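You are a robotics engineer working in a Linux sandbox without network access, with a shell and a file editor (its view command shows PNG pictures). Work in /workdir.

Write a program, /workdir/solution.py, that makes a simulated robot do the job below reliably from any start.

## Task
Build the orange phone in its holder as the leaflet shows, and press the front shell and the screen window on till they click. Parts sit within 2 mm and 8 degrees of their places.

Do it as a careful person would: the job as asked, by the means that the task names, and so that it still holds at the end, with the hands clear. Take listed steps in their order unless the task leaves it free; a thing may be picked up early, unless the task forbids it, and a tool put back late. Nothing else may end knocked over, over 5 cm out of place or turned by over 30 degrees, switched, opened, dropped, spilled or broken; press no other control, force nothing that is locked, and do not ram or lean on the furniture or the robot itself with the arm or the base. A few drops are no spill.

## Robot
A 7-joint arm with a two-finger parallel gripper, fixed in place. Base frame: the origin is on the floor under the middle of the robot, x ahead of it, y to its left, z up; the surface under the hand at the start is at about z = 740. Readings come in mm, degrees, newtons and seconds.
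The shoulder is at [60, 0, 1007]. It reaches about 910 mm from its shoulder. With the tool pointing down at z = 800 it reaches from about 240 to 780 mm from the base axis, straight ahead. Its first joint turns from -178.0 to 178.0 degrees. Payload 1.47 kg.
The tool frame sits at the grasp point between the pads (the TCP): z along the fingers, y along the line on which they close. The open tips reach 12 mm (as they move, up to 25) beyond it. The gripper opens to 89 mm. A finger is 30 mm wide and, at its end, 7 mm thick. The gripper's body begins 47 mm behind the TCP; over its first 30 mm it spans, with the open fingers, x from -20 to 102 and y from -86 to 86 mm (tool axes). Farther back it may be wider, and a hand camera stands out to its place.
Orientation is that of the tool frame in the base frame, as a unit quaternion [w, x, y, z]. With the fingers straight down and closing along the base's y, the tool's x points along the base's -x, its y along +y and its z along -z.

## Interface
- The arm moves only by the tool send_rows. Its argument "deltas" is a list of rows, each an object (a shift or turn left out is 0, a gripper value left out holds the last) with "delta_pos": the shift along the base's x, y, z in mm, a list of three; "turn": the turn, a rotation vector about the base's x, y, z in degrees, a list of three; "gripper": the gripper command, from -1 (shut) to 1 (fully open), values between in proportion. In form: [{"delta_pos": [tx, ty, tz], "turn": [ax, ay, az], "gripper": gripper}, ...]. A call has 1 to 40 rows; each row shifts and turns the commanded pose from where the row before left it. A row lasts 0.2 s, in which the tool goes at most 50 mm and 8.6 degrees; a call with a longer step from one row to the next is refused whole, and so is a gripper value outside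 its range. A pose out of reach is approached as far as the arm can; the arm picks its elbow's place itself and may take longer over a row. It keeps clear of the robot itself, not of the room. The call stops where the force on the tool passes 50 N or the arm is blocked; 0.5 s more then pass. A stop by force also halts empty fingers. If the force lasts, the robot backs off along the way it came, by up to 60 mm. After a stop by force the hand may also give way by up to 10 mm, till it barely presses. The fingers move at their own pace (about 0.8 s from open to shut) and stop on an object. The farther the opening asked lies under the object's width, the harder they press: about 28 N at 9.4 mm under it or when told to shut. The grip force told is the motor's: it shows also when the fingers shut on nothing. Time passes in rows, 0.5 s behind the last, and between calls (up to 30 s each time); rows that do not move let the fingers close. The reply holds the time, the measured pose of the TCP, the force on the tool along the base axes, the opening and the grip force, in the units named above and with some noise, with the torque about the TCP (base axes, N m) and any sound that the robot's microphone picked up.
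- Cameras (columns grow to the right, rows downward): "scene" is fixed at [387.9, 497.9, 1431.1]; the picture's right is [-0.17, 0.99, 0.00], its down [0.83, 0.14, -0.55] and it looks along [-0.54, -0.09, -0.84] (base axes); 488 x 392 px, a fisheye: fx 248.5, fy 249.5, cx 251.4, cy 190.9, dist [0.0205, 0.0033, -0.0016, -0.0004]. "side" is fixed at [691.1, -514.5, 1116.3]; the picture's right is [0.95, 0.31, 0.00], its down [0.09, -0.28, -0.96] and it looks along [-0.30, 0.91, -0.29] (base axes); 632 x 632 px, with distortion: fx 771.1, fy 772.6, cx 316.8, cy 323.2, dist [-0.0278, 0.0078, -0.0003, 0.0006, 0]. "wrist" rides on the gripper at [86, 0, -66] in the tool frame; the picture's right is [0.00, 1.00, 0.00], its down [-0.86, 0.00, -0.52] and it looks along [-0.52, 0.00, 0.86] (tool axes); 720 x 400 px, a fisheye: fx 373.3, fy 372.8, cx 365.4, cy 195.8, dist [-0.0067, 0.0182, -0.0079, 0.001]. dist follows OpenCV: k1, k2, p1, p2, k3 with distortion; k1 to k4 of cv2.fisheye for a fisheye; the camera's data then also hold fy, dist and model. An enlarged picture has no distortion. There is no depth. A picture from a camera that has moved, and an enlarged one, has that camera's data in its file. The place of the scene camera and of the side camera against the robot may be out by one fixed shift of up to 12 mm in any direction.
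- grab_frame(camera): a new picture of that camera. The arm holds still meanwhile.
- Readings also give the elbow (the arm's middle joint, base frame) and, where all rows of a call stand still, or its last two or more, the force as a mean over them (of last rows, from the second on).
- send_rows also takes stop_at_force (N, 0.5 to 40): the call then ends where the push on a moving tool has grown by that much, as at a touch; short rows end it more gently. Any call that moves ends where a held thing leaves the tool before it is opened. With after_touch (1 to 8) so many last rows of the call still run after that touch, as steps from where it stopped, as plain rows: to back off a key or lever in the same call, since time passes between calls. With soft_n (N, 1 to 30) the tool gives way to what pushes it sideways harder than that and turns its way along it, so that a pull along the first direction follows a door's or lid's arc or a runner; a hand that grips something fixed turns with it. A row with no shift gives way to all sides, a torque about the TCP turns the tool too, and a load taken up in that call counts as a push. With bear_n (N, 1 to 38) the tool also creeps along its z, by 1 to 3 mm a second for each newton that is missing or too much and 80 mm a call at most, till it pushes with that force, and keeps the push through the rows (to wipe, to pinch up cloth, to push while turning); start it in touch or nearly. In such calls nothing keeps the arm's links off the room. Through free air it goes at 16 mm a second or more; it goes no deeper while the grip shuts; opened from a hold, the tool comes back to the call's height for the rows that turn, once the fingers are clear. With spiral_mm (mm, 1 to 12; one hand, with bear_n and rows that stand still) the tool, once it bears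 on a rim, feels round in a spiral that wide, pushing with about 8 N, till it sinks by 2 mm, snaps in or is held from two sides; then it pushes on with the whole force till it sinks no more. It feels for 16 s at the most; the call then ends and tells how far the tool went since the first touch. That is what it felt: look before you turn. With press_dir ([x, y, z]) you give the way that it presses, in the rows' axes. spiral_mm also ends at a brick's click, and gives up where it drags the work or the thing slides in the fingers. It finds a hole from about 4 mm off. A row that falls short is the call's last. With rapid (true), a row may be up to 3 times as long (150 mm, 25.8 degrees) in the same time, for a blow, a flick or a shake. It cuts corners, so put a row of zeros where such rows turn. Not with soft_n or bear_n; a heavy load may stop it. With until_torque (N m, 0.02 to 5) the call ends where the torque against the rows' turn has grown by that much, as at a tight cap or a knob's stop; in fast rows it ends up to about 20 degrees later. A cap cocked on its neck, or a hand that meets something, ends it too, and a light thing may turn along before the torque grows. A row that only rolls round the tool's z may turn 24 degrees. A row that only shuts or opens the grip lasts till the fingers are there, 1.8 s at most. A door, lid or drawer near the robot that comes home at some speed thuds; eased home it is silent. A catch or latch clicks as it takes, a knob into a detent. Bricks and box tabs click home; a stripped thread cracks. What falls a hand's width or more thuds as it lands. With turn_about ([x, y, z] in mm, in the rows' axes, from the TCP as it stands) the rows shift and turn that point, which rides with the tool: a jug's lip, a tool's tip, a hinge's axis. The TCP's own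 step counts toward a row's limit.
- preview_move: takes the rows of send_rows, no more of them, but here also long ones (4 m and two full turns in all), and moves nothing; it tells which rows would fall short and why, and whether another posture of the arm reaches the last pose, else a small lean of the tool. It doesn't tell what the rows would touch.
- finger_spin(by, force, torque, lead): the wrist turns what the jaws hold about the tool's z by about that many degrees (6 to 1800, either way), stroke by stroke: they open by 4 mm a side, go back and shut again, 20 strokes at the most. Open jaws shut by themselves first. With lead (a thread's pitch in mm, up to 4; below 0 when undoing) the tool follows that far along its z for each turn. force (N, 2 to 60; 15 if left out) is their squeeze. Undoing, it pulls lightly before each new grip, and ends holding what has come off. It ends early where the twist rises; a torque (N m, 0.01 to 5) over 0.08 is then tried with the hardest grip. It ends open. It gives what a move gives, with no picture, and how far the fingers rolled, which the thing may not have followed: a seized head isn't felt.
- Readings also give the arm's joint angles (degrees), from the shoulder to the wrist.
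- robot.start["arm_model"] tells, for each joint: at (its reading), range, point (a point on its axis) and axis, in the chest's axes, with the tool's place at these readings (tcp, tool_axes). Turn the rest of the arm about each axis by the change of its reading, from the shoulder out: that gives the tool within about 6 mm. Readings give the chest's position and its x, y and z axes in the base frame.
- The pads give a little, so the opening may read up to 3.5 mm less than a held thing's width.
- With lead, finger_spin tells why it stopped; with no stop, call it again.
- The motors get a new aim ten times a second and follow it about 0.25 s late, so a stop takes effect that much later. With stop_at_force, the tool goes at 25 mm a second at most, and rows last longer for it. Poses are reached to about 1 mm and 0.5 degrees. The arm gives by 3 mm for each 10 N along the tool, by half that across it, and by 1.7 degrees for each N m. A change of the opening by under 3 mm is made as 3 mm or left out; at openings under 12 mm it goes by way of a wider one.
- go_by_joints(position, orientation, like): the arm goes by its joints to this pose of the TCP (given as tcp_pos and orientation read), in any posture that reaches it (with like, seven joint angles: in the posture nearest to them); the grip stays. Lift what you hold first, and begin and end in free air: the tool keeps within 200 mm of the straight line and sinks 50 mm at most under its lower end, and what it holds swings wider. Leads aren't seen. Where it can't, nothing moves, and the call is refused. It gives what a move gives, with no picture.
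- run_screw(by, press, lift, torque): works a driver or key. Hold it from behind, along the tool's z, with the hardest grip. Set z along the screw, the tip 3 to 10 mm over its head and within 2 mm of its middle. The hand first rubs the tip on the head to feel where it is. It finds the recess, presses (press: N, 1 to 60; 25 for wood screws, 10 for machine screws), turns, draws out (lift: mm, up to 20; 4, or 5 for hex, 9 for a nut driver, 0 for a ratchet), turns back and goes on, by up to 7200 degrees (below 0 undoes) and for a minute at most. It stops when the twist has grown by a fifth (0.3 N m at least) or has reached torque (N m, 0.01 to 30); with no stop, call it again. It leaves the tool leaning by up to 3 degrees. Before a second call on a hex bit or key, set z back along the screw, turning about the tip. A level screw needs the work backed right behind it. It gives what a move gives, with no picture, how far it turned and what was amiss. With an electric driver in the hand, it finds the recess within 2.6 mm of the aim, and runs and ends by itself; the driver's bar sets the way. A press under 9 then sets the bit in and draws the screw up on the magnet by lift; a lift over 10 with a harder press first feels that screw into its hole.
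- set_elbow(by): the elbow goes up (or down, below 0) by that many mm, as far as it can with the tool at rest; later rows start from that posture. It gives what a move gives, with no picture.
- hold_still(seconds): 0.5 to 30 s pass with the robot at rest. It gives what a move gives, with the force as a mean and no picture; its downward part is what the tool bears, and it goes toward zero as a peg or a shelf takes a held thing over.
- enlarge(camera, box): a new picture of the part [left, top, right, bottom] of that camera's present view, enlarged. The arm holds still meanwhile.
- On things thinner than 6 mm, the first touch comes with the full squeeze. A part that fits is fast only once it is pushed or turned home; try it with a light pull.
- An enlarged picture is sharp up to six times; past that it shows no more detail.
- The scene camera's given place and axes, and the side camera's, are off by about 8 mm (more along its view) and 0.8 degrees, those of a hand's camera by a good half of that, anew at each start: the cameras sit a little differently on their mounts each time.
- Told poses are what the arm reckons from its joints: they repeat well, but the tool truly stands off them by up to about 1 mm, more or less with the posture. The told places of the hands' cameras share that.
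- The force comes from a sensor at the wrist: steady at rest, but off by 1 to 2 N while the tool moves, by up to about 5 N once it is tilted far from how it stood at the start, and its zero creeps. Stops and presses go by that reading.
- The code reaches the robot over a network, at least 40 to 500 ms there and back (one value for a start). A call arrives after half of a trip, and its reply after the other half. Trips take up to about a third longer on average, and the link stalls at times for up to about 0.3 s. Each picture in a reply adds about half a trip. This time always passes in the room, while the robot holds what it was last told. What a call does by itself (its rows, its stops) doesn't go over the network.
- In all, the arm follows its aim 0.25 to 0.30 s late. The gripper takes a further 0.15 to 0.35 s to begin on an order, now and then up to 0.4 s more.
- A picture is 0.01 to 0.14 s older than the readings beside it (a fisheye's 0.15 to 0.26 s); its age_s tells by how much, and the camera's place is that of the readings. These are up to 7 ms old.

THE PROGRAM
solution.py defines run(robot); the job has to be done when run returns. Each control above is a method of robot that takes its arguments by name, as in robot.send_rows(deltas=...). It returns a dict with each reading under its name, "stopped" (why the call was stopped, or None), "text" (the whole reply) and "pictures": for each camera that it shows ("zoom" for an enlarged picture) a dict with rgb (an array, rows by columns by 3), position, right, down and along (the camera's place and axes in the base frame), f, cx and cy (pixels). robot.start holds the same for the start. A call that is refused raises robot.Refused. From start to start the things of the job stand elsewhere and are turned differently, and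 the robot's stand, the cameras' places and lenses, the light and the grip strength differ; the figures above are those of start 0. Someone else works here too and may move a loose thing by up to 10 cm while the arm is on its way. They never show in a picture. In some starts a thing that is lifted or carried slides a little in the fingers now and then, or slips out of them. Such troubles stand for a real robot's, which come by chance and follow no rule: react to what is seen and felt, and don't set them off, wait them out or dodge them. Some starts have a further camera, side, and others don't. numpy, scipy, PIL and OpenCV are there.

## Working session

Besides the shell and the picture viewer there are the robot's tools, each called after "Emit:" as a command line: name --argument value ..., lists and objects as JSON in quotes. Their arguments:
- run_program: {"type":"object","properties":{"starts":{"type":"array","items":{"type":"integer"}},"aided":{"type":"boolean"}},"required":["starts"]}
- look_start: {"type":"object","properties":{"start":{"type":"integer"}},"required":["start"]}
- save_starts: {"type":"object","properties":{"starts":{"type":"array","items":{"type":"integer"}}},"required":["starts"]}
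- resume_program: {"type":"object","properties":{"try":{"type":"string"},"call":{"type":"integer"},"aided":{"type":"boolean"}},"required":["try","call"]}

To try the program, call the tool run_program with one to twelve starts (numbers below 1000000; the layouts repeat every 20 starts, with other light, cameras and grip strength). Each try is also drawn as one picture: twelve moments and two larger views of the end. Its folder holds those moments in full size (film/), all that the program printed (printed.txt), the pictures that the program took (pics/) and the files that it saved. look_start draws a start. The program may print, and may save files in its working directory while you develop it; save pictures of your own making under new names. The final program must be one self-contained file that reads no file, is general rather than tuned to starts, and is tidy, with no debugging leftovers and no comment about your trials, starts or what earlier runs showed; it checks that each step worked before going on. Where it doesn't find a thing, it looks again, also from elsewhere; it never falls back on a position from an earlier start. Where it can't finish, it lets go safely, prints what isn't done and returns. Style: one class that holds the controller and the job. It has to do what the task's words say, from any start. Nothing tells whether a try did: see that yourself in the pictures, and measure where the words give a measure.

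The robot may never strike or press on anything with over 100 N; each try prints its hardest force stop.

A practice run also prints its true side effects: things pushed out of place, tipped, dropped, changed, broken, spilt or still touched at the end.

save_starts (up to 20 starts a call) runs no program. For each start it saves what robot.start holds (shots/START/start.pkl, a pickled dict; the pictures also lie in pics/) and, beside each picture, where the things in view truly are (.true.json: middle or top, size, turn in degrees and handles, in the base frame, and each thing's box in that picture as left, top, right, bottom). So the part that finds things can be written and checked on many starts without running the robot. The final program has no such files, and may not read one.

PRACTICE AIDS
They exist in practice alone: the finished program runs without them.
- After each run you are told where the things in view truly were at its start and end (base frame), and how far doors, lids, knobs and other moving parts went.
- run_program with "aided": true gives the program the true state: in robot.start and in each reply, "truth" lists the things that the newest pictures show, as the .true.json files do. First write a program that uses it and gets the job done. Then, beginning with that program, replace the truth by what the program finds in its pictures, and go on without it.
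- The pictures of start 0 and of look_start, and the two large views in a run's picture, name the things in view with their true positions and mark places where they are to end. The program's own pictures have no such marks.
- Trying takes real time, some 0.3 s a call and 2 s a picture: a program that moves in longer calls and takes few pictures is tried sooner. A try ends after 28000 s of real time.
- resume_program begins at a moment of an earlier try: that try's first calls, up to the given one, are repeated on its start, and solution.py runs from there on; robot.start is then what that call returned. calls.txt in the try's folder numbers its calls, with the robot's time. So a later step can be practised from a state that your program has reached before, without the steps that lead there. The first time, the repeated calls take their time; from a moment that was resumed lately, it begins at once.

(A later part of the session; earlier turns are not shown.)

View /workdir/v/a.png

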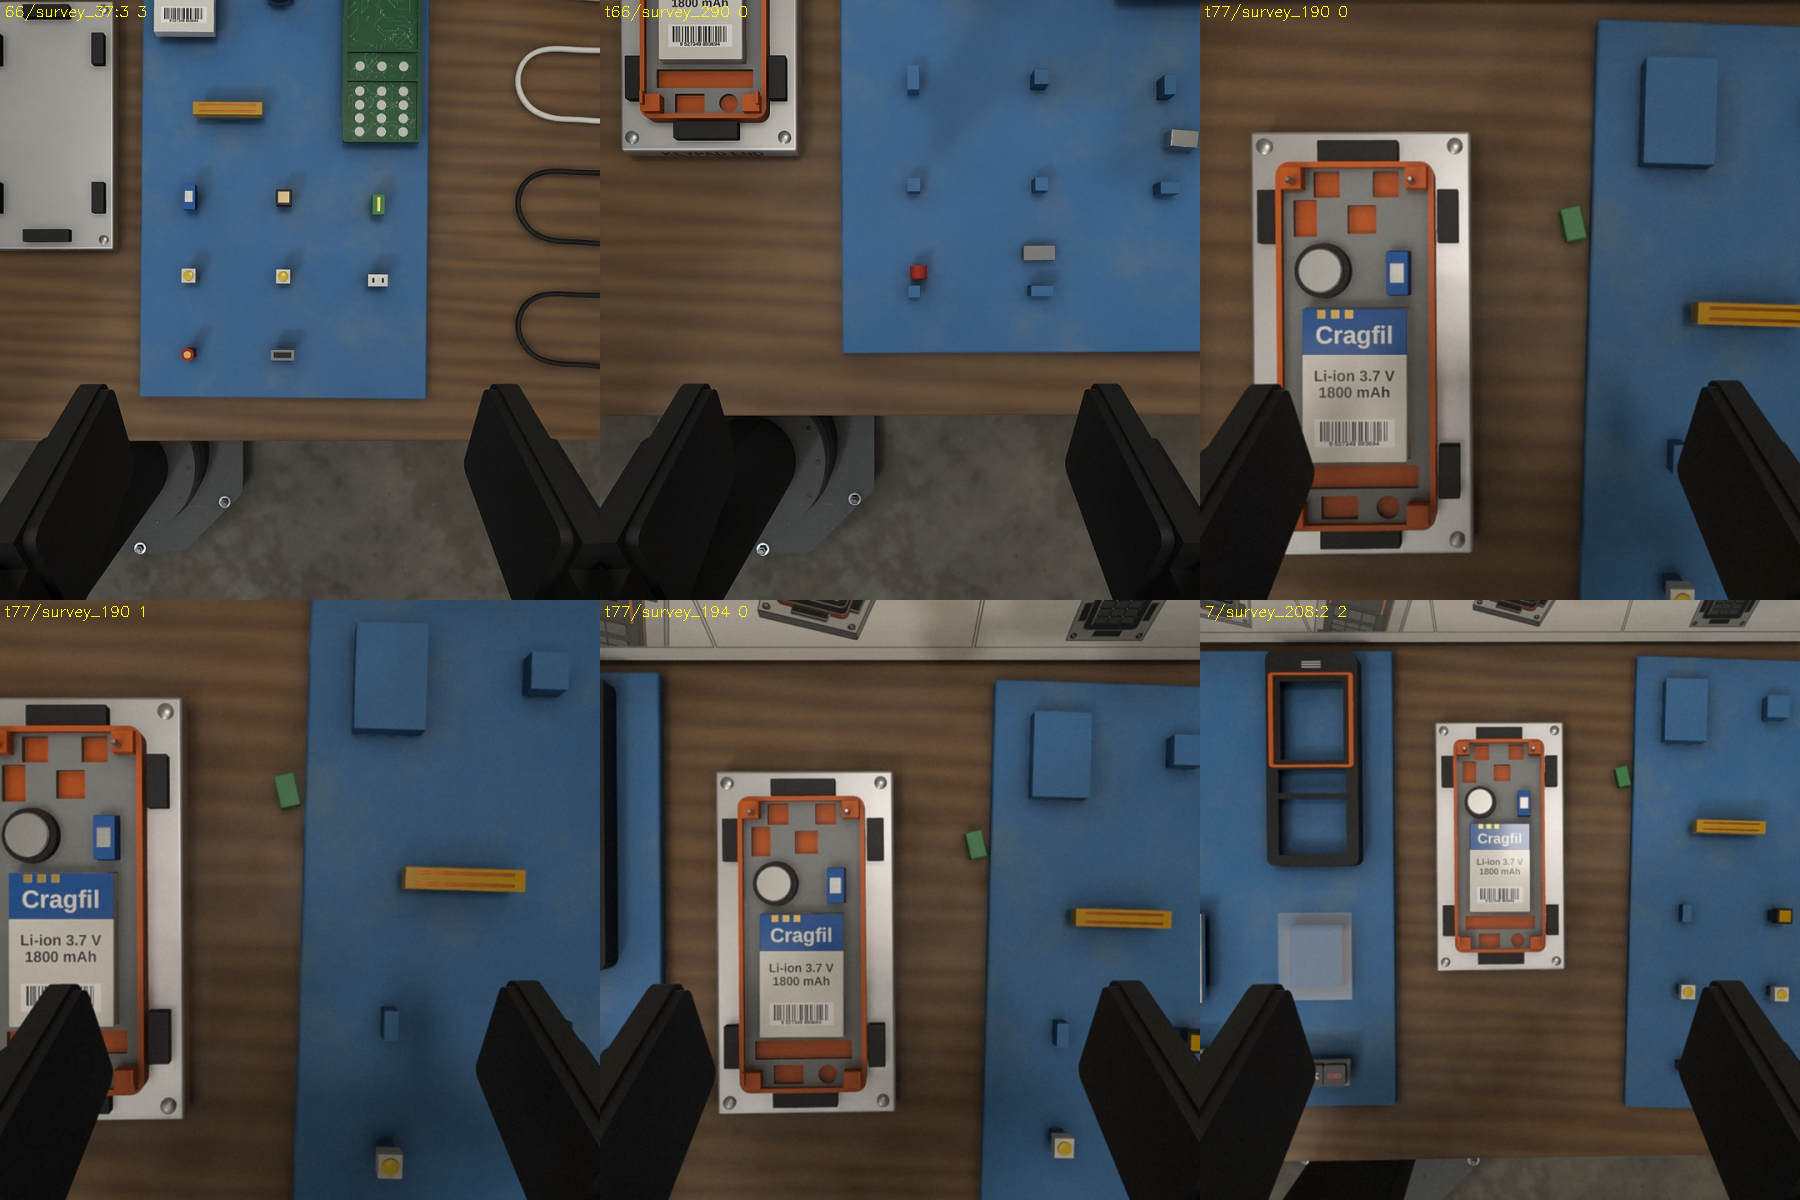

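```bash
cd /workdir/src; wc -l *.py; cat a_head.py
```

```text
  438 a_head.py
  277 b_core.py
  302 c_job.py
    3 ed.py
   23 t_all.py
   29 t_body.py
   12 t_grip.py
   10 t_grip2.py
   13 t_holder.py
   29 t_ik.py
   18 t_look.py
   22 t_near.py
   22 t_spot.py
    6 t_sv.py
   10 z_collect.py
   93 z_dev.py
   19 z_near.py
   18 z_obl.py
   17 z_touch.py
 1361 total
"""Builds the orange phone in its holder, part by part as the leaflet shows.

Lengths are in mm and angles in degrees. Poses are 4 x 4 matrices. Every part has its origin in the
middle of its underside, with y toward the earpiece end of the phone and z up.
"""
import re

import cv2
import numpy as np
from scipy.ndimage import gaussian_filter1d
from scipy.optimize import least_squares
from scipy.spatial.transform import Rotation

SHOULDER = (60, 0, 1007)
TABLE = 740.0
MAT_TOP, HOLDER_TOP, POST_TOP = TABLE + 6, TABLE + 10, TABLE + 13

MAT, WOOD, ORANGE, GREEN = (70, 110, 150), (110, 80, 55), (200, 105, 55), (60, 110, 70)
BLACK, KEY, GREY, SILVER, GOLD = (50, 50, 50), (85, 85, 85), (140, 140, 135), (205, 200, 190), (215, 175, 80)

# Cues: how the colour changes from just outside an outline to just inside it.
LIGHTER, DARKER = (.33, .33, .33), (-.33, -.33, -.33)
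WARMER, COOLER, REDDER = (.5, 0, -.5), (-.5, 0, .5), (1, 0, 0)
LESS_BLUE, MORE_GREEN, GREENER, PALER, ANY = (0, 0, -1), (0, 1, 0), (-.6, .5, -.6), (.4, 0, .6), (0, 0, 0)


def face(x, y, width, length, height, colour, cue, foot=None, corner=.6):
    """A patch of a part as seen from above; a length of 0 makes it a disc.

    Its outline shows at `height`, and at `foot` on the side that faces the camera. Without a cue
    the outline is not measured.
    """
    return dict(x=x, y=y, width=width, length=length, height=height, colour=colour, cue=cue,
                foot=height if foot is None else foot, corner=corner)


HOUSING_POCKETS = {
    'cell': (0, -14, 38, 56), 'motor': (16, 27, 8, 16), 'ringer': (-12, 28, 20, 0),
    'earphone connector': (-19, 47.5, 8, 13), 'camera': (2, 47, 10, 10),
    'left diode': (-11, 60, 9, 9), 'right diode': (11, 60, 9, 9),
    'mouthpiece': (11, -60.3, 8, 0), 'charging connector': (-7, -60.3, 13, 8), 'aerial': (0, -49, 44, 8)}
BOARD_POCKETS = {'earpiece': (0, 58.5, 15, 7), 'screen': (0, 24, 44, 56),
                 'number pad': (0, -43.5, 44, 37), 'call keys': (0, -14.5, 44, 16)}
HOLDER_STOPS = ([(x, y, 7.92, 19.9) for x in (-33.3, 33.3) for y in (-48, 48)]
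                + [(0, y, 29.9, 7.92) for y in (-72.3, 72.3)])
DIODE = [face(0, 0, 9, 9, 4.1, SILVER, ANY, corner=.9), face(0, 0, 6.5, 0, 4.6, GOLD, LESS_BLUE, 4.2)]

FACES = {
    'holder': [face(0, 0, 82, 160, 0, SILVER, None)]
    + [face(*stop, 3.3, BLACK, DARKER, 0, 1) for stop in HOLDER_STOPS],
    'housing': [face(0, 0, 58, 136, 6, ORANGE, WARMER, 0, 6), face(0, 0, 54.4, 132.4, 4, GREY, COOLER, 6, 10)]
    + [face(x, y, w + .7, l and l + .7, 4, ORANGE, LESS_BLUE, corner=.8) for x, y, w, l in HOUSING_POCKETS.values()]
    + [face(x, y, 8, 9, 8.4, ORANGE, None) for x in (-22.5, 22.5) for y in (-62, 62)],
    'cell': [face(0, 0, 37.7, 55.7, 6, SILVER, REDDER, 0, .9), face(0, 19.7, 38, 16.6, 6, (55, 90, 165), None),
             face(0, 18.5, 27, 5.5, 6, (150, 165, 200), None), face(0, -17, 24, 8, 6, GREY, None)]
    + [face(0, y, 27, 3.6, 6, GREY, None) for y in (3.7, -2.4)]
    + [face(x, 26.3, 3, 3, 6, GOLD, WARMER, corner=.4) for x in (-12, -7, -2)],
    'motor': [face(0, 0, 8, 16, 5.5, (50, 95, 165), (-1, 0, .3), 0, .9), face(0, 0, 5, 7, 5.9, SILVER, REDDER, corner=.4)],
    'ringer': [face(0, 0, 20, 0, 3.6, BLACK, LESS_BLUE, 0), face(0, 0, 15.1, 0, 5.8, SILVER, LIGHTER)],
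    'earphone connector': [face(0, 0, 8, 13, 5.5, (75, 145, 85), (0, .5, -.5), 0, .9),
                           face(0, 0, 2, 9, 5.9, GOLD, REDDER, corner=.4)],
    'camera': [face(0, 0, 10, 10, 5.5, BLACK, LESS_BLUE, 0, .9), face(0, 0, 7, 7, 5.9, GOLD, REDDER, corner=.4)],
    'left diode': DIODE,
    'right diode': DIODE,
    'mouthpiece': [face(0, 0, 8, 0, 5.7, (175, 60, 55), WARMER, 0), face(0, 0, 4.5, 0, 5.9, GOLD, MORE_GREEN)],
    'charging connector': [face(0, 0, 13, 8, 5.5, SILVER, REDDER, 0, .9)]
    + [face(x, 0, 1.35, 3.1, 5.9, BLACK, DARKER, corner=.3) for x in (-3.15, 3.15)],
    'aerial': [face(0, 0, 44, 8, 5.5, (205, 160, 60), WARMER, 0, .9)]
    + [face(0, y, 36.2, 1.3, 5.9, ORANGE, (.3, -1, 0), corner=.3) for y in (-2, 2)],
    'board': [face(0, 0, 50, 127, 3, GREEN, GREENER, 0, 3)]
    + [face(x, y, w + .7, l + .7, 3, GREEN, ANY, corner=1.5) for x, y, w, l in BOARD_POCKETS.values()]
    + [face(x, y, 6.05, 0, 1.5, SILVER, LIGHTER) for x in (-14, 0, 14) for y in (-56.5, -47.85, -39.2, -30.55, -14.5)]
    + [face(x, 60, 3.25, 0, 3, BLACK, ANY) for x in (-21.5, 21.5)],
    'earpiece': [face(0, 0, 15, 7, 3.6, GREY, REDDER, 0, .9), face(0, 0, 11, 3.6, 3.8, BLACK, DARKER, corner=.4)],
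    'screen': [face(0, 0, 43.25, 55.3, 4, SILVER, REDDER), face(0, 0, 40.75, 51.6, 4, BLACK, DARKER)],
    'number pad': [face(0, 0, 44, 37, 2.1, GREY, REDDER, 0, 1.5), face(0, 0, 41.45, 34.4, 7, KEY, DARKER, 2.4, 2.5)]
    + [face(x, y, 2.5, 4, 7, SILVER, None) for x in (-14, 0, 14) for y in (-13, -4.3, 4.3, 13)]
    + [face(x, 0, .7, 34.6, 7, BLACK, DARKER, corner=.35) for x in (-7.05, 7.05)]
    + [face(0, y, 41.6, .7, 7, BLACK, DARKER, corner=.35) for y in (-8.8, 0, 8.8)],
    'call keys': [face(0, 0, 44, 16, 2.1, GREY, REDDER, 0, 1.5), face(0, 0, 41.45, 13.4, 7, KEY, DARKER, 2.4, 2.5),
                  face(-2.1, 0, 4.3, 0, 7, SILVER, LIGHTER), face(-2.1, 0, 2.6, 0, 7, KEY, DARKER),
                  face(2.3, 0, 3.4, 4.2, 7, GREY, None), face(-14, 0, 9, 2.6, 7, (85, 140, 95), None),
                  face(14, 0, 9, 2.6, 7, (160, 90, 85), None)]
    + [face(x, 0, .7, 11, 7, BLACK, DARKER, corner=.35) for x in (-7.05, 7.05)],
    'shell': [face(0, 0, 57.8, 135.8, 9.9, BLACK, LESS_BLUE, 0, 7), face(0, 24, 53, 59.4, 11.05, ORANGE, WARMER, 9.9, 3),
              face(0, 24, 48, 56.8, 9.9, BLACK, COOLER, 11.05, 1.5)]
    + [face(0, y, w, l, 9.9, MAT, None) for y, w, l in ((-43.5, 42.8, 35.85), (-14.5, 42.8, 14.9), (24, 39.85, 49.85))]
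    + [face(0, y, 12, .7, 9.9, SILVER, LIGHTER, corner=.3) for y in (58, 59.6, 61.2)],
    'window': [face(0, 0, 46.8, 55.9, 1, (115, 128, 145), PALER, 0)],
}

SIZES = {name: (faces[0]['width'], faces[0]['length'] or faces[0]['width'],
                6 if faces is DIODE else round(max(f['height'] for f in faces))) for name, faces in FACES.items()}

# Solid blocks (x, y, width, length, bottom, top) of the things that aren't simply a box.
BLOCKS = {
    'holder': [(0, 0, 82, 160, -10, 0)] + [(*stop, 0, 3.3) for stop in HOLDER_STOPS],
    'housing': [(0, 0, 58, 136, 0, 4)]
    + [block for s in (-1, 1) for block in (
        (28.1 * s, 0, 1.8, 136, 0, 6), (0, 67.1 * s, 58, 1.8, 0, 6), (22.5 * s, 62, 8, 9, 0, 8.4),
        (22.5 * s, -62, 8, 9, 0, 8.4), (21.5 * s, 60, 2.4, 2.4, 0, 13), (26 * s, -60, 1.6, 6, 0, 12))],
    'number pad': [(0, 0, 44, 37, 0, 2.4), (0, 0, 41.45, 34.4, 0, 7)],
    'call keys': [(0, 0, 44, 16, 0, 2.4), (0, 0, 41.45, 13.4, 0, 7)],
    'shell': [(0, 0, 58, 136, 0, 9.9)]
    + [block for s in (-1, 1) for block in ((25.25 * s, 24, 2.5, 59.4, 0, 11.05), (0, 24 + 29.05 * s, 53, 1.3, 0, 11.05))],
}

# The leaflet's steps: what each part goes on, where it sits there, and the height of the edge it has to pass.
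STEPS = {
    'housing': ('holder', (0, 0, 0), 3.3),
    **{name: ('housing', (*HOUSING_POCKETS[name][:2], 2), 4) for name in HOUSING_POCKETS},
    'board': ('housing', (0, 0, 8.4), 13),
    **{name: ('board', (*BOARD_POCKETS[name][:2], 1.5), 3) for name in BOARD_POCKETS},
    'shell': ('housing', (0, 0, 6), 13),
    'window': ('shell', (0, 24, 9.9), 13.05),
}

# How to hold a part: the hand's yaws against it and its leans in order of choice, the height of the fingertips on
# the part, and the top and width of what they pinch. A leaning hand holds by the fingers' lower corners, which
# keeps the fingers off the neighbours.
ACROSS, ALONG, STEEP, SHALLOW = (0, 180), (-90, 90), (25, 30, 35, 20), (10, 15, 20, 25, 30)
GRIPS = {
    'housing': (ACROSS, SHALLOW, 1.5, 6, 58),
    'cell': (ACROSS, (15, 20, 25, 30, 35), 3.4, 6, 38),
    'motor': (ACROSS, STEEP, 3.4, 5.7, 8),
    'ringer': ((-38,), (*STEEP, 39), 1.4, 3.6, 20),
    'earphone connector': (ACROSS, (30, 35, 25), 3.3, 5.7, 8),
    'camera': (ACROSS, STEEP, 2.4, 5.7, 10),
    'left diode': (ALONG, (30, 25, 35), 1.9, 4.2, 9),
    'right diode': (ALONG, (30, 25, 35), 1.9, 4.2, 9),
    'mouthpiece': (ALONG, STEEP, 3.3, 5.7, 8),
    'charging connector': (ALONG, STEEP, 3.3, 5.7, 8),
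    'aerial': (ACROSS, STEEP, 3.3, 5.7, 44),
    'board': (ACROSS, SHALLOW, -1.5, 3, 50),
    'earpiece': (ACROSS, STEEP, 1.4, 3.7, 15),
    'screen': (ACROSS, SHALLOW, 1.5, 4, 44),
    'number pad': (ACROSS, (15, 20, 25, 10), 3.6, 7, 41.6),
    'call keys': (ACROSS, (20, 25, 15), 3.6, 7, 41.6),
    'shell': (ACROSS, SHALLOW, 3, 9.9, 58),
    'window': (ACROSS, (0,), -2, 1, 46.8),
}

# The diodes go in inner edge first, as the outer finger has to stay above the housing's rim.
TIPPED = {'left diode': 6.5, 'right diode': 6.5}

# Where a fingertip feels whether a part is down, if not in the middle of its top.
FEEL_AT = {'housing': (0, 0, 2), 'board': (0, 4, 1.5), 'shell': (0, 9.3, 11.05)}
CLICKING = ('shell', 'window')
FELT_FLAT = ('number pad', 'call keys', *CLICKING)
ATTEMPTS = 6

# How far each joint is to stay from the ends of its range. The first and the fourth keep the arm off its own base.
JOINT_MARGINS = np.array([19, 5, 5, 12, 5, 5, 8])

# Places in the holder's frame from above which the mats on its two sides are in view.
LOOKOUTS = [(-165, -110), (-165, 20), (165, 20), (165, -110)]

# The leaflet stands behind the holder and leans back; these corners of the hand have to stay in front of it.
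LEAFLET_FOOT, LEAFLET_SLOPE = 122, .36
HAND = [(x, s * y, z) for x, y, z in ((102, 30, -47), (102, 30, -77), (20, 86, -47)) for s in (-1, 1)]


def pose(shift=(0, 0, 0), turn=(0, 0, 0)):
    matrix = np.eye(4)
    matrix[:3, :3] = Rotation.from_rotvec(turn, degrees=True).as_matrix()
    matrix[:3, 3] = shift
    return matrix


def shifted(matrix, shift):
    return pose(shift) @ matrix


def apply(matrix, points):
    return np.asarray(points, float) @ matrix[:3, :3].T + matrix[:3, 3]


def inverse(matrix):
    return np.linalg.inv(matrix)


def turn_of(matrix):
    return Rotation.from_matrix(matrix[:3, :3]).as_rotvec(degrees=True)


def yaw_of(matrix):
    return np.degrees(np.arctan2(matrix[1, 0], matrix[0, 0]))


def bearing_of(matrix):
    return np.degrees(np.arctan2(matrix[1, 3], matrix[0, 3] - SHOULDER[0]))


def attitude(yaw, lean):
    """Fingers down and leaning toward the camera's side, which at a yaw of 0 is +y."""
    down = np.eye(4)
    down[:3, :3] = [[0, 1, 0], [1, 0, 0], [0, 0, -1]]
    return pose(turn=(0, 0, yaw)) @ pose(turn=(lean, 0, 0)) @ down


def lookout(bearing):
    """A tool pose high above the table, with the camera looking down."""
    return pose(SHOULDER, (0, 0, bearing - 90)) @ pose((0, 420, 95)) @ attitude(0, 30)


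def finger_reach(opening):
    """How far the fingertips stand beyond the TCP; they swing on links of 55 mm."""
    return np.sqrt(55 ** 2 - ((opening - 18) / 2) ** 2) - 29.95


def is_small(name):
    return min(SIZES[name][:2]) < 30


def is_round(name):
    return not FACES[name][0]['length']


def blocks_of(name):
    width, length, height = SIZES[name]
    return BLOCKS.get(name, [(0, 0, width, length, 0, height)])


def finger_blocks(opening):
    tip = finger_reach(opening)
    return [block for s in (-1, 1) for block in ((0, s * (opening / 2 + 3.5), 30, 7, tip - 22, tip),
                                                 (0, s * (opening / 2 + 14), 34, 28, -47, tip - 22))]


def outline_of(name):
    """Samples along a part's outlines. Columns: x, y, normal (2), far height, near height, cue (3), inner."""
    spacing = np.clip(max(SIZES[name]) / 20, .7, 2.5)
    rows = []
    for f in FACES[name]:
        if f['cue'] is None:
            continue
        if f['length']:
            samples = []
            for nx, ny in ((0, 1), (1, 0), (0, -1), (-1, 0)):
                half = (f['width'] if ny else f['length']) / 2 - f['corner']
                for t in np.linspace(-half, half, int(2 * half / spacing) + 2):
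                    samples.append((nx * f['width'] / 2 + t * ny, ny * f['length'] / 2 + t * nx, nx, ny))
        else:
            angles = np.linspace(0, 2 * np.pi, max(12, int(np.pi * f['width'] / spacing)), endpoint=False)
            samples = [(np.cos(a) * f['width'] / 2, np.sin(a) * f['width'] / 2, np.cos(a), np.sin(a)) for a in angles]
        inner = bool(rows)
        rows += [(x + f['x'], y + f['y'], nx, ny, f['height'], f['foot'], *f['cue'], inner) for x, y, nx, ny in samples]
    return np.array(rows)


def template_of(name, grain):
    """The part from above on its ground, at `grain` mm a pixel."""
    fine = 4 / grain
    columns, rows = (2 * int((side / 2 + 3) / grain) + 1 for side in SIZES[name][:2])
    image = np.full((4 * rows, 4 * columns, 3), WOOD if name == 'holder' else MAT, np.float32)
    y, x = np.mgrid[:4 * rows, :4 * columns]
    x, y = (x + .5 - 2 * columns) / fine, (y + .5 - 2 * rows) / fine
    for f in FACES[name]:
        dx, dy = abs(x - f['x']), abs(y - f['y'])
        inside = (dx < f['width'] / 2) & (dy < f['length'] / 2) if f['length'] else np.hypot(dx, dy) < f['width'] / 2
        image[inside] = f['colour']
    return cv2.GaussianBlur(cv2.resize(image, (columns, rows), interpolation=cv2.INTER_AREA), (0, 0), .8)


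def project(view, points):
    local = apply(inverse(view['camera']), points)
    flat = local[..., :2] / np.maximum(local[..., 2:], 1e-3)
    if view['fisheye'] is not None:
        radius = np.maximum(np.linalg.norm(flat, axis=-1, keepdims=True), 1e-9)
        angle = np.arctan(radius)
        flat = flat / radius * angle * np.polyval([*view['fisheye'][::-1], 1], angle ** 2)
    return view['centre'] + view['focal'] * flat


def sample(image, pixels):
    pixels = pixels.astype(np.float32)
    return cv2.remap(image, pixels[..., 0], pixels[..., 1], cv2.INTER_LINEAR, borderMode=cv2.BORDER_REPLICATE)


def in_picture(view, pixels, margin):
    return ((pixels > margin) & (pixels < np.array(view['image'].shape[1::-1]) - 1 - margin)).all(-1)


def hidden(points, eye, solids, grow=1.):
    """Which points lie behind one of the solids, each a pose with its blocks, as seen from the eye."""
    covered = np.zeros(len(points), bool)
    for where, blocks in solids:
        start, end = apply(inverse(where), points), apply(inverse(where), eye)
        ray = end - start + 1e-9
        for x, y, width, length, bottom, top in blocks:
            low = (np.array([x - width / 2 - grow, y - length / 2 - grow, bottom]) - start) / ray
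            high = (np.array([x + width / 2 + grow, y + length / 2 + grow, top - .3]) - start) / ray
            covered |= np.maximum(np.minimum(low, high).max(1), 0) < np.minimum(np.maximum(low, high).min(1), 1)
    return covered


def is_mat(colours):
    return colours[..., 2] > 1.35 * colours[..., 0] + 8


def contrast(change, cues):
    return np.where(cues.any(-1), (change * cues).sum(-1), np.linalg.norm(change, axis=-1) / 1.7)


def find_edges(view, where, points, normals, cues, reach):
    """Looks across each outline sample for its edge: the pixel found, the normal and the edge's strength."""
    pixels = project(view, apply(where, points))
    along = project(view, apply(where, points + .1 * np.cross((0, 0, 1), normals))) - pixels
    along /= np.linalg.norm(along, axis=1, keepdims=True)
    across = along[:, ::-1] * (-1, 1)
    outward = project(view, apply(where, points + .1 * normals)) - pixels
    across *= np.sign((across * outward).sum(1, keepdims=True))
    steps = np.arange(-round(reach) - 4, round(reach) + 4.1, .5)
    line = pixels[:, None] + across[:, None] * steps[:, None]
    profile = np.mean([sample(view['image'], line + along[:, None] * k) for k in (-3, -1.5, 0, 1.5, 3)], axis=0)
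    edge = contrast(-2 * gaussian_filter1d(profile, 2, axis=1, order=1), cues[:, None])
    peaks = (edge >= np.roll(edge, 1, 1)) & (edge >= np.roll(edge, -1, 1))
    best = np.argmax((edge * peaks * np.exp(-.5 * (steps / reach) ** 2))[:, 8:-8], 1) + 8
    index = np.arange(len(best))
    before, strength, after = edge[index, best - 1], edge[index, best], edge[index, best + 1]
    offset = steps[best] + np.clip(.25 * (before - after) / np.minimum(before - 2 * strength + after, -1e-6), -.5, .5)
    return pixels + across * offset[:, None], across, strength * peaks[index, best]


def fit(view, name, guess, slack, solids=(), span=0., yaws=(0,)):
    """Fits a part's outlines to a picture. Returns its pose and the share of the outline that was found.

    `slack` is how far each of the three shifts and three turns may be off from the guess. `span` and
    `yaws` widen the first search; `solids` may hide the part.
    """
    outline, eye = outline_of(name), view['camera'][:3, 3]
    near = ((apply(inverse(guess), eye)[:2] - outline[:, :2]) * outline[:, 2:4]).sum(1) > 0
    points = np.c_[outline[:, :2], np.where(near, outline[:, 5], outline[:, 4])]
    placed = apply(guess, points)
    seen = in_picture(view, project(view, placed), 8) & ~hidden(placed, eye, solids)
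    seen &= ~hidden(placed, eye, [(guess, BLOCKS.get(name, []))], -.3)
    if seen.sum() < 12:
        return guess, 0.
    points, normals, cues = points[seen], np.c_[outline[seen, 2:4], np.zeros(seen.sum())], outline[seen, 6:9]
    pixel = np.linalg.norm(placed[seen] - eye, axis=1).mean() / view['focal'][0]
    grain = max(.3, 1.5 * pixel, span / 20)
    change = np.zeros(6)
    if span:
        soft = cv2.GaussianBlur(view['image'], (0, 0), max(.7, .5 * grain / pixel))
        ticks = np.arange(-round(span / grain), round(span / grain) + 1) * grain
        shifts = np.array([(x, y, 0) for x in ticks for y in ticks])
        few, best = slice(None, None, 1 + len(points) // 160), -np.inf
        for yaw in yaws:
            inside, outside = (sample(soft, project(view, apply(guess, apply(
                pose(turn=(0, 0, yaw)), points[few] + side * normals[few]) + shifts[:, None])))
                for side in (-grain, grain))
            score = np.tanh(contrast(inside - outside, cues[few]) / 30).mean(1) - np.hypot(*shifts.T[:2]) / span / 30
            if score.max() > best:
                best, change = score.max(), np.r_[shifts[score.argmax()], 0, 0, yaw]

    def moved(by):
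        return guess @ pose(by[:3], by[3:])

    stiffness = np.diag(1 / np.square(slack))
    for reach in np.maximum(np.array([2.5, 1.5, .8, .8]) * grain / pixel, 2):
        edges, across, strength = find_edges(view, moved(change), points, normals, cues, reach)

        def misses(by):
            return ((project(view, apply(moved(by), points)) - edges) * across).sum(1)

        slope = np.array([misses(change + 1e-3 * axis) - misses(change) for axis in np.eye(6)]).T * 1e3
        for _ in range(5):
            miss = misses(change)
            weight = np.tanh(np.maximum(strength, 0) / 4) ** 2 / (1 + (miss / max(.5, reach / 5)) ** 2)
            weighted = slope.T * weight
            change -= np.linalg.solve(weighted @ slope + stiffness, weighted @ miss + stiffness @ change)
    found = (abs(misses(change)) < max(1., .15 / pixel)) * np.tanh(np.maximum(strength, 0) / 3)
    inner = outline[seen, 9] > 0
    if inner.any() and not inner.all():
        # Against the mat, a part has to show both its outer outline and its marks.
        around = sample(view['image'], project(view, apply(moved(change), points + 3 * normals))[None, ~inner])
        if name != 'holder' and is_mat(around).mean() > .5:
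            return moved(change), min(found.mean(), 2 * found[inner].mean(), 2 * found[~inner].mean())
    return moved(change), found.mean()


def freedom(name, across, up, yaw, tilt=0):
    """The slack of a fit. A round part has no yaw to measure."""
    return np.maximum([across, across, up, tilt, tilt, yaw * (not is_round(name))], .01)


def fit_loosely(view, name, guess, solids, span, yaws):
    """Fits a part at the guessed height and tilt, or at others if that fits clearly better."""
    where, found = fit(view, name, guess, freedom(name, 5, 0, 5), solids, span, yaws)
    raised, found_raised = fit(view, name, where, freedom(name, 5, 5, 5), solids, 1.5)
    if found_raised > found + .1:
        where, found = raised, found_raised
    tilted, found_tilted = fit(view, name, where, freedom(name, 5, 5, 5, 8), solids, 2)
    return (tilted, found_tilted) if found_tilted > found + .15 else (where, found)


def crossing(eyes, points):
    """The point nearest to all the lines of sight from these eyes through these points."""
    rays = np.subtract(points, eyes)
    rays /= np.linalg.norm(rays, axis=1, keepdims=True)
    across = np.eye(3) - rays[:, :, None] * rays[:, None]
    return np.linalg.solve(across.sum(0), np.einsum('nij,nj->i', across, eyes))


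def tints(image):
    """Two hues and a faint brightness, all zero on the mat, so that shadows and gloss count little."""
    def raw(colours):
        red, green, blue = np.moveaxis(np.float32(colours), -1, 0)
        total = red + green + blue
        return np.stack([(red - blue) / (total + 30), (green - (red + blue) / 2) / (total + 30), .1 * np.log(total + 30)], -1)

    return raw(image) - raw(MAT)


def spot(view, name, yaws, height):
    """Places in a picture that look like the part lying at that height, as (likeness, pose), best first."""
    grain = .7 if max(SIZES[name]) < 25 else 1.4
    template = template_of(name, grain)
    eye, top = view['camera'][:3, 3], height + np.median([f['height'] for f in FACES[name]])
    look = view['camera'][:3, 2]
    middle = eye + look * (top - eye[2]) / look[2]
    ticks = np.arange(-view['field'], view['field'], grain)
    grid = np.stack([*np.meshgrid(ticks, ticks), np.zeros((len(ticks),) * 2)], -1)
    corner = np.array(template.shape[1::-1]) // 2
    found = []
    for yaw in yaws:
        plane = pose(middle, (0, 0, yaw))
        pixels = project(view, apply(plane, grid))
        plan = sample(view['image'], pixels) * view['balance']
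        plan[~in_picture(view, pixels, 0)] = MAT
        pattern = cv2.matchTemplate(plan[..., 0], template[..., 0], cv2.TM_CCOEFF_NORMED)
        unlike = cv2.matchTemplate(tints(plan), tints(template), cv2.TM_SQDIFF) / np.square(tints(template)).sum()
        likeness = .45 * pattern + .55 * (1 - unlike)
        for _ in range(3):
            _, best, _, at = cv2.minMaxLoc(likeness)
            found.append((best, plane @ pose((*ticks[at + corner], height - top))))
            cv2.circle(likeness, at, int(corner.min()), -1, -1)
    return sorted(found, key=lambda item: -item[0])
```

```bash
cd /workdir/src; cat b_core.py
```

```text
class PhoneBuilder:
    """Finds the holder and the parts with the wrist camera, and fits the parts by sight and by feel."""

    def __init__(self, robot):
        self.robot = robot
        self.reply = robot.start
        self.aim = self.tool()
        self.lens = robot.start['pictures']['wrist']
        self.mount = inverse(self.aim) @ self.told_camera(self.lens)
        self.hand_eye = self.mount
        self.balance = np.ones(3, np.float32)
        self.opening = self.reply['opening']
        self.elbow_side = 1
        self.clicked = False
        self.holder = None
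        self.fitted = {}
        self.held = None
        self.overviews = []
        self.last_seen = None

    # Moving

    def tool(self):
        w, x, y, z = self.reply['orientation']
        return pose(self.reply['tcp_pos'], Rotation.from_quat([x, y, z, w]).as_rotvec(degrees=True))

    def force(self):
        return np.array(self.reply['contact_force'], float)

    def rows(self, start, goal, step):
        shift, turn = goal[:3, 3] - start[:3, 3], turn_of(goal @ inverse(start))
        count = int(max(1, np.ceil(np.linalg.norm(shift) / step), np.ceil(np.linalg.norm(turn) / 8)))
        return [{'delta_pos': (shift / count).tolist(), 'turn': (turn / count).tolist()}] * count

    def move(self, *legs, opening=None, settle=0, **options):
        """Goes through legs of (pose, mm a row). Returns whether it got to the end unstopped."""
        rows, goal = [], self.aim
        for target, step in legs:
            rows, goal = rows + self.rows(goal, target, step), target
        rows += [{}] * settle
        if opening is not None:
            self.opening = opening
            rows = [{**row, 'gripper': float(np.clip(opening / 44.5 - 1, -1, 1))} for row in rows or [{}]]
        for first in range(0, len(rows), 40):
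            self.reply = self.robot.send_rows(deltas=rows[first:first + 40], **options)
            for sound in re.findall('snap|click|pop', self.reply.get('heard', '')):
                self.clicked = sound != 'pop'
            if self.reply['stopped']:
                self.aim = self.tool()
                return False
        # The arm lands off its aim, partly by chance and partly for good; the aim takes over the lasting part.
        miss, load = inverse(goal) @ self.tool(), np.linalg.norm(self.force())
        astray = np.linalg.norm(miss[:3, 3]) > 4 + load
        share = 1 if astray else .4 if legs and load < 2.5 else 0
        self.aim = goal @ pose(share * miss[:3, 3], share * turn_of(miss))
        return not astray

    def kinematics(self, joints):
        """The tool's pose at these joint angles, the joints' axes and places, and the Jacobian."""
        model, chest = self.robot.start['arm_model'], self.robot.start['chest position']
        link, axes, points = pose(chest), [], []
        for axis, point, turn in zip(np.array(model['axis']), np.array(model['point']), joints - model['at']):
            axes.append(link[:3, :3] @ axis)
            points.append(apply(link, point))
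            link = link @ pose(point, axis * turn)
            link[:3, 3] -= link[:3, :3] @ point
        tool = link @ np.r_[np.c_[np.transpose(model['tool_axes']), model['tcp']], [[0, 0, 0, 1]]]
        return tool, np.array(axes), points, np.r_[np.cross(axes, tool[:3, 3] - points).T / 300, np.transpose(axes)]

    def posture(self, goal, swivel=40):
        """Joint angles for a pose, or None. The elbow is swung to one side, away from the arm's singular postures."""
        swivel, bearing = swivel * self.elbow_side, bearing_of(goal)
        joints = (np.array([bearing, 45, 0, 120, 0, 40, bearing - yaw_of(goal)])
                  + np.sign(swivel) * np.array([55, 0, -60, 0, 70, 0, -55]))
        limits = np.array(self.robot.start['arm_model']['range'])
        for _ in range(40):
            tool, axes, points, jacobian = self.kinematics(joints)
            miss = np.r_[(goal[:3, 3] - tool[:3, 3]) / 300, np.radians(turn_of(goal @ inverse(tool))),
                         -.3 * (np.sin(np.radians(swivel)) + axes[3, 2])]
            if np.linalg.norm(miss) < 2e-3:
                joints[6] = (joints[6] + 180) % 360 - 180
                free = (joints > limits[:, 0] + JOINT_MARGINS).all() and (joints < limits[:, 1] - JOINT_MARGINS).all()
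                at_mast = points[2][0] < -50 and points[2][1] > 0
                return joints if free and not at_mast and np.linalg.svd(jacobian, compute_uv=False)[-1] > .12 else None
            slope = np.r_[jacobian, [np.r_[.3 * np.cross(axes[:3], axes[3])[:, 2], np.zeros(4)]]]
            step = np.degrees(np.linalg.solve(slope.T @ slope + 1e-3 * np.eye(7), slope.T @ miss))
            joints = joints + step / max(1, abs(step).max() / 15)
        return None

    def swing(self, goal):
        """Goes to a pose in free air by the joints, into the planned posture."""
        x, y, z, w = Rotation.from_matrix(goal[:3, :3]).as_quat()
        for swivel in (40, 25, 10, -25):
            joints = self.posture(goal, swivel)
            if joints is None:
                continue
            try:
                self.reply = self.robot.go_by_joints(position=goal[:3, 3].tolist(), orientation=[w, x, y, z],
                                                     like=joints.tolist())
            except self.robot.Refused:
                continue
            self.aim = self.tool() if self.reply['stopped'] else goal
            return not self.reply['stopped']
        return False

    def route(self, start, goal, step):
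        """Legs from one pose to another, with the hand turning the way that its last joint allows."""
        ends = [self.posture(start), self.posture(goal)]
        roll = 0 if any(joints is None for joints in ends) else ends[0][6] - ends[1][6]
        if abs(roll) < 140:
            return [(start, step), (goal, step)]
        halfway = pose((start[:3, 3] + goal[:3, 3]) / 2, (0, 0, roll / 2)) @ shifted(start, -start[:3, 3])
        return [(start, step), (halfway, step), (goal, step)]

    def travel(self, goal, opening=None):
        """Takes the empty hand over the work to a pose, and sets the elbow right if it has wandered."""
        def raised(tool, height):
            return shifted(tool, (0, 0, max(0, height - tool[2, 3])))

        def go():
            return self.move(*self.route(raised(self.aim, TABLE + 62), raised(goal, TABLE + 62), 40), (goal, 12),
                             opening=opening, settle=7)

        if self.aim[2, 3] < TABLE + 55:
            self.move((raised(self.aim, TABLE + 62), 12))
        planned = self.posture(self.aim)
        if planned is not None and abs(planned - self.reply['joint angles']).max() > 22:
            self.move((raised(self.aim, TABLE + 115), 35))
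            self.swing(self.aim)
        if go():
            return True
        self.move((raised(self.aim, TABLE + 200), 25))
        return self.swing(raised(goal, TABLE + 200)) and go()

    def land(self, goal):
        """Comes down slowly to a pose, again while the arm lands off it."""
        for attempt in range(7):
            if not self.move((shifted(goal, (0, 0, 2)), 3), (goal, .5), settle=1):
                return False
            miss = self.tool()[:3, 3] - goal[:3, 3]
            if max(abs(miss[2]), np.linalg.norm(miss[:2]) / 4) < .22 + .04 * attempt:
                break
        return True

    def touch(self, depth, fast=0):
        """Feels straight down by up to `depth`, the first `fast` mm quickly. Returns whether it met something."""
        start = self.aim
        if self.move((shifted(start, (0, 0, -fast)), 1.2), (shifted(start, (0, 0, -depth)), .5), stop_at_force=3):
            return False
        self.aim = shifted(start, (0, 0, self.tool()[2, 3] - start[2, 3]))
        return True

    def fingertip_height(self):
        reach = finger_reach(self.reply['opening'] if self.reply['opening'] > 1 else -2)
        return apply(self.tool(), [(x, 0, reach) for x in (-15, 15)])[:, 2].min()

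    # Seeing

    @staticmethod
    def told_camera(picture):
        axes = Rotation.from_matrix(np.c_[picture['right'], picture['down'], picture['along']])
        return pose(picture['position'], axes.as_rotvec(degrees=True))

    def view_of(self, picture, field=200):
        tool = self.told_camera(picture) @ inverse(self.mount)
        return dict(image=picture['rgb'].astype(np.float32), tool=tool, camera=tool @ self.hand_eye,
                    centre=np.array([picture['cx'], picture['cy']]), field=field, balance=self.balance,
                    fingers=[(tool, finger_blocks(self.reply['opening']))],
                    focal=np.array([picture['f'], picture.get('fy', picture['f'])]),
                    fisheye=picture['dist'] if picture.get('model') == 'fisheye' else None)

    def photo(self, points, margin=10):
        """An enlarged picture from the wrist that holds these points with a margin in mm."""
        lens = {**self.view_of(self.lens), 'camera': self.tool() @ self.hand_eye}
        limit = np.array(lens['image'].shape[1::-1])
        pixels = project(lens, points).reshape(-1, 2).clip(0, limit)
        pad = margin * lens['focal'][0] / np.linalg.norm(np.mean(points, 0) - lens['camera'][:3, 3])
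        half = np.clip(np.ptp(pixels, axis=0).max() / 2 + pad, 62, limit.min() / 2)
        middle = np.clip((pixels.min(0) + pixels.max(0)) / 2, half, limit - half)
        reply = self.robot.enlarge(camera='wrist', box=np.r_[middle - half, middle + half].tolist())
        return self.view_of(reply['pictures']['zoom'])

    def corners(self, name, where):
        width, length, height = SIZES[name]
        return apply(where, [(x * width / 2, y * length / 2, z) for x in (-1, 1) for y in (-1, 1) for z in (0, height)])

    def viewpoint(self, point, yaw, lean, distance):
        """The tool pose at which the camera looks straight at a point."""
        tool = attitude(yaw, lean)
        camera = tool @ self.hand_eye
        return shifted(tool, np.asarray(point) - camera[:3, 2] * distance - camera[:3, 3])

    def find_holder(self):
        """Looks from the start pose, then from lookouts round the robot, until it sees the holder."""
        view = self.view_of(self.lens, 450)
        start = bearing_of(self.aim)
        self.move((shifted(self.aim, (0, 0, max(0, 1100 - self.aim[2, 3]))), 40), opening=89)
        for bearing in sorted((-45, -15, 15, 45, 75), key=lambda b: abs(b - start)) + [None]:
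            likeness, guess = spot(view, 'holder', range(-180, 0, 5), HOLDER_TOP)[0]
            where, found = fit(view, 'holder', guess, (10, 10, 1, .3, .3, 5), span=4, yaws=(-2, 0, 2))
            if likeness > .7 and found > .6:
                # The keypad end faces the robot.
                backward = where[:2, 1] @ where[:2, 3] < 0
                self.holder = pose((*where[:2, 3], HOLDER_TOP), (0, 0, yaw_of(where) + 180 * backward))
                return True
            if bearing is not None:
                self.swing(lookout(bearing))
                self.move(settle=5)
                view = self.view_of(self.robot.grab_frame(camera='wrist')['pictures']['wrist'], 450)
        return False

    def calibrate(self):
        """Measures how the camera sits on the hand, from views of the holder and two touches on it."""
        # The elbow swings toward the robot's front, which keeps it off the mast behind.
        self.elbow_side = -1 if bearing_of(self.holder) > 0 else 1
        self.move((shifted(self.aim, (0, 0, max(0, 1100 - self.aim[2, 3]))), 40))
        self.swing(lookout(bearing_of(self.holder)))
        sights, touches = [], []

        def sight(span):
            view = self.photo(self.corners('holder', self.holder), 5)
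            where, found = fit(view, 'holder', self.holder, (10, 10, 10, 2, 2, 2), view['fingers'], span, (-1, 0, 1))
            if found > .6:
                sights.append((view['tool'], inverse(view['camera']) @ where))
                self.solve_hand_eye(sights, touches)
            return found > .6

        for yaw, lean in ((0, 25), (60, 25), (0, 45), (-60, 20), (0, 5)):
            holder = self.holder
            tool = self.viewpoint(holder[:3, 3], yaw_of(holder) + yaw, lean, 190)
            if self.posture(tool) is not None and self.travel(tool):
                sight(9 if sights else 16)
        for lean in (0, 25):
            tool = self.holder @ self.tip_at((0, -30, 0), 0, lean, -2)
            self.travel(shifted(tool, (0, 0, 4)), opening=0)
            if self.touch(9) and sight(3):
                touches.append(sights[-1][1])
                self.solve_hand_eye(sights, touches)
        return len(sights) >= 5 and len(touches) == 2

    def solve_hand_eye(self, sights, touches):
        marks = self.corners('holder', np.eye(4))[::2]
        tips = [(x, 0, finger_reach(-2)) for x in (-15, 15)]

        def poses(x):
            return self.mount @ pose(x[:3], x[3:6]), self.holder @ pose(x[6:9], (0, 0, x[9]))

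        def misses(x):
            hand_eye, holder = poses(x)
            return np.concatenate(
                [(apply(tool @ hand_eye @ seen, marks) - apply(holder, marks)).ravel() for tool, seen in sights]
                + [[20 * apply(inverse(hand_eye @ seen), tips)[:, 2].min() for seen in touches], x[:3] / 20, x[3:6] / 4])

        self.hand_eye, self.holder = poses(least_squares(misses, np.zeros(10)).x)

    @staticmethod
    def tip_at(point, yaw, lean, opening):
        """The tool pose that puts the lowest place midway between the fingertips on a point."""
        tool = attitude(yaw, lean)
        return shifted(tool, np.asarray(point) - apply(tool, (-15 * np.sign(lean), 0, finger_reach(opening))))

    def survey(self, places, distance=290):
        """Takes overview pictures above these places in the holder's frame."""
        for x, y in places:
            point = apply(self.holder, (x, y, 0))
            tools = [self.viewpoint(point, yaw_of(self.holder) + yaw, lean, distance)
                     for yaw, lean in ((0, 31), (0, 22), (0, 12), (180, 31), (0, 0), (180, 15))]
            if not any(self.travel(tool, opening=89) for tool in tools if self.reaches(tool)):
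                continue
            view = self.photo(apply(pose(point), [(-200, -200, 0), (200, 200, 0)]))
            colours = view['image'][::4, ::4].reshape(-1, 3)
            mat = colours[is_mat(colours)]
            if len(mat) > 1000:
                view['balance'] = self.balance = (MAT / np.median(mat, axis=0)).astype(np.float32)
            self.overviews.append(view)
```

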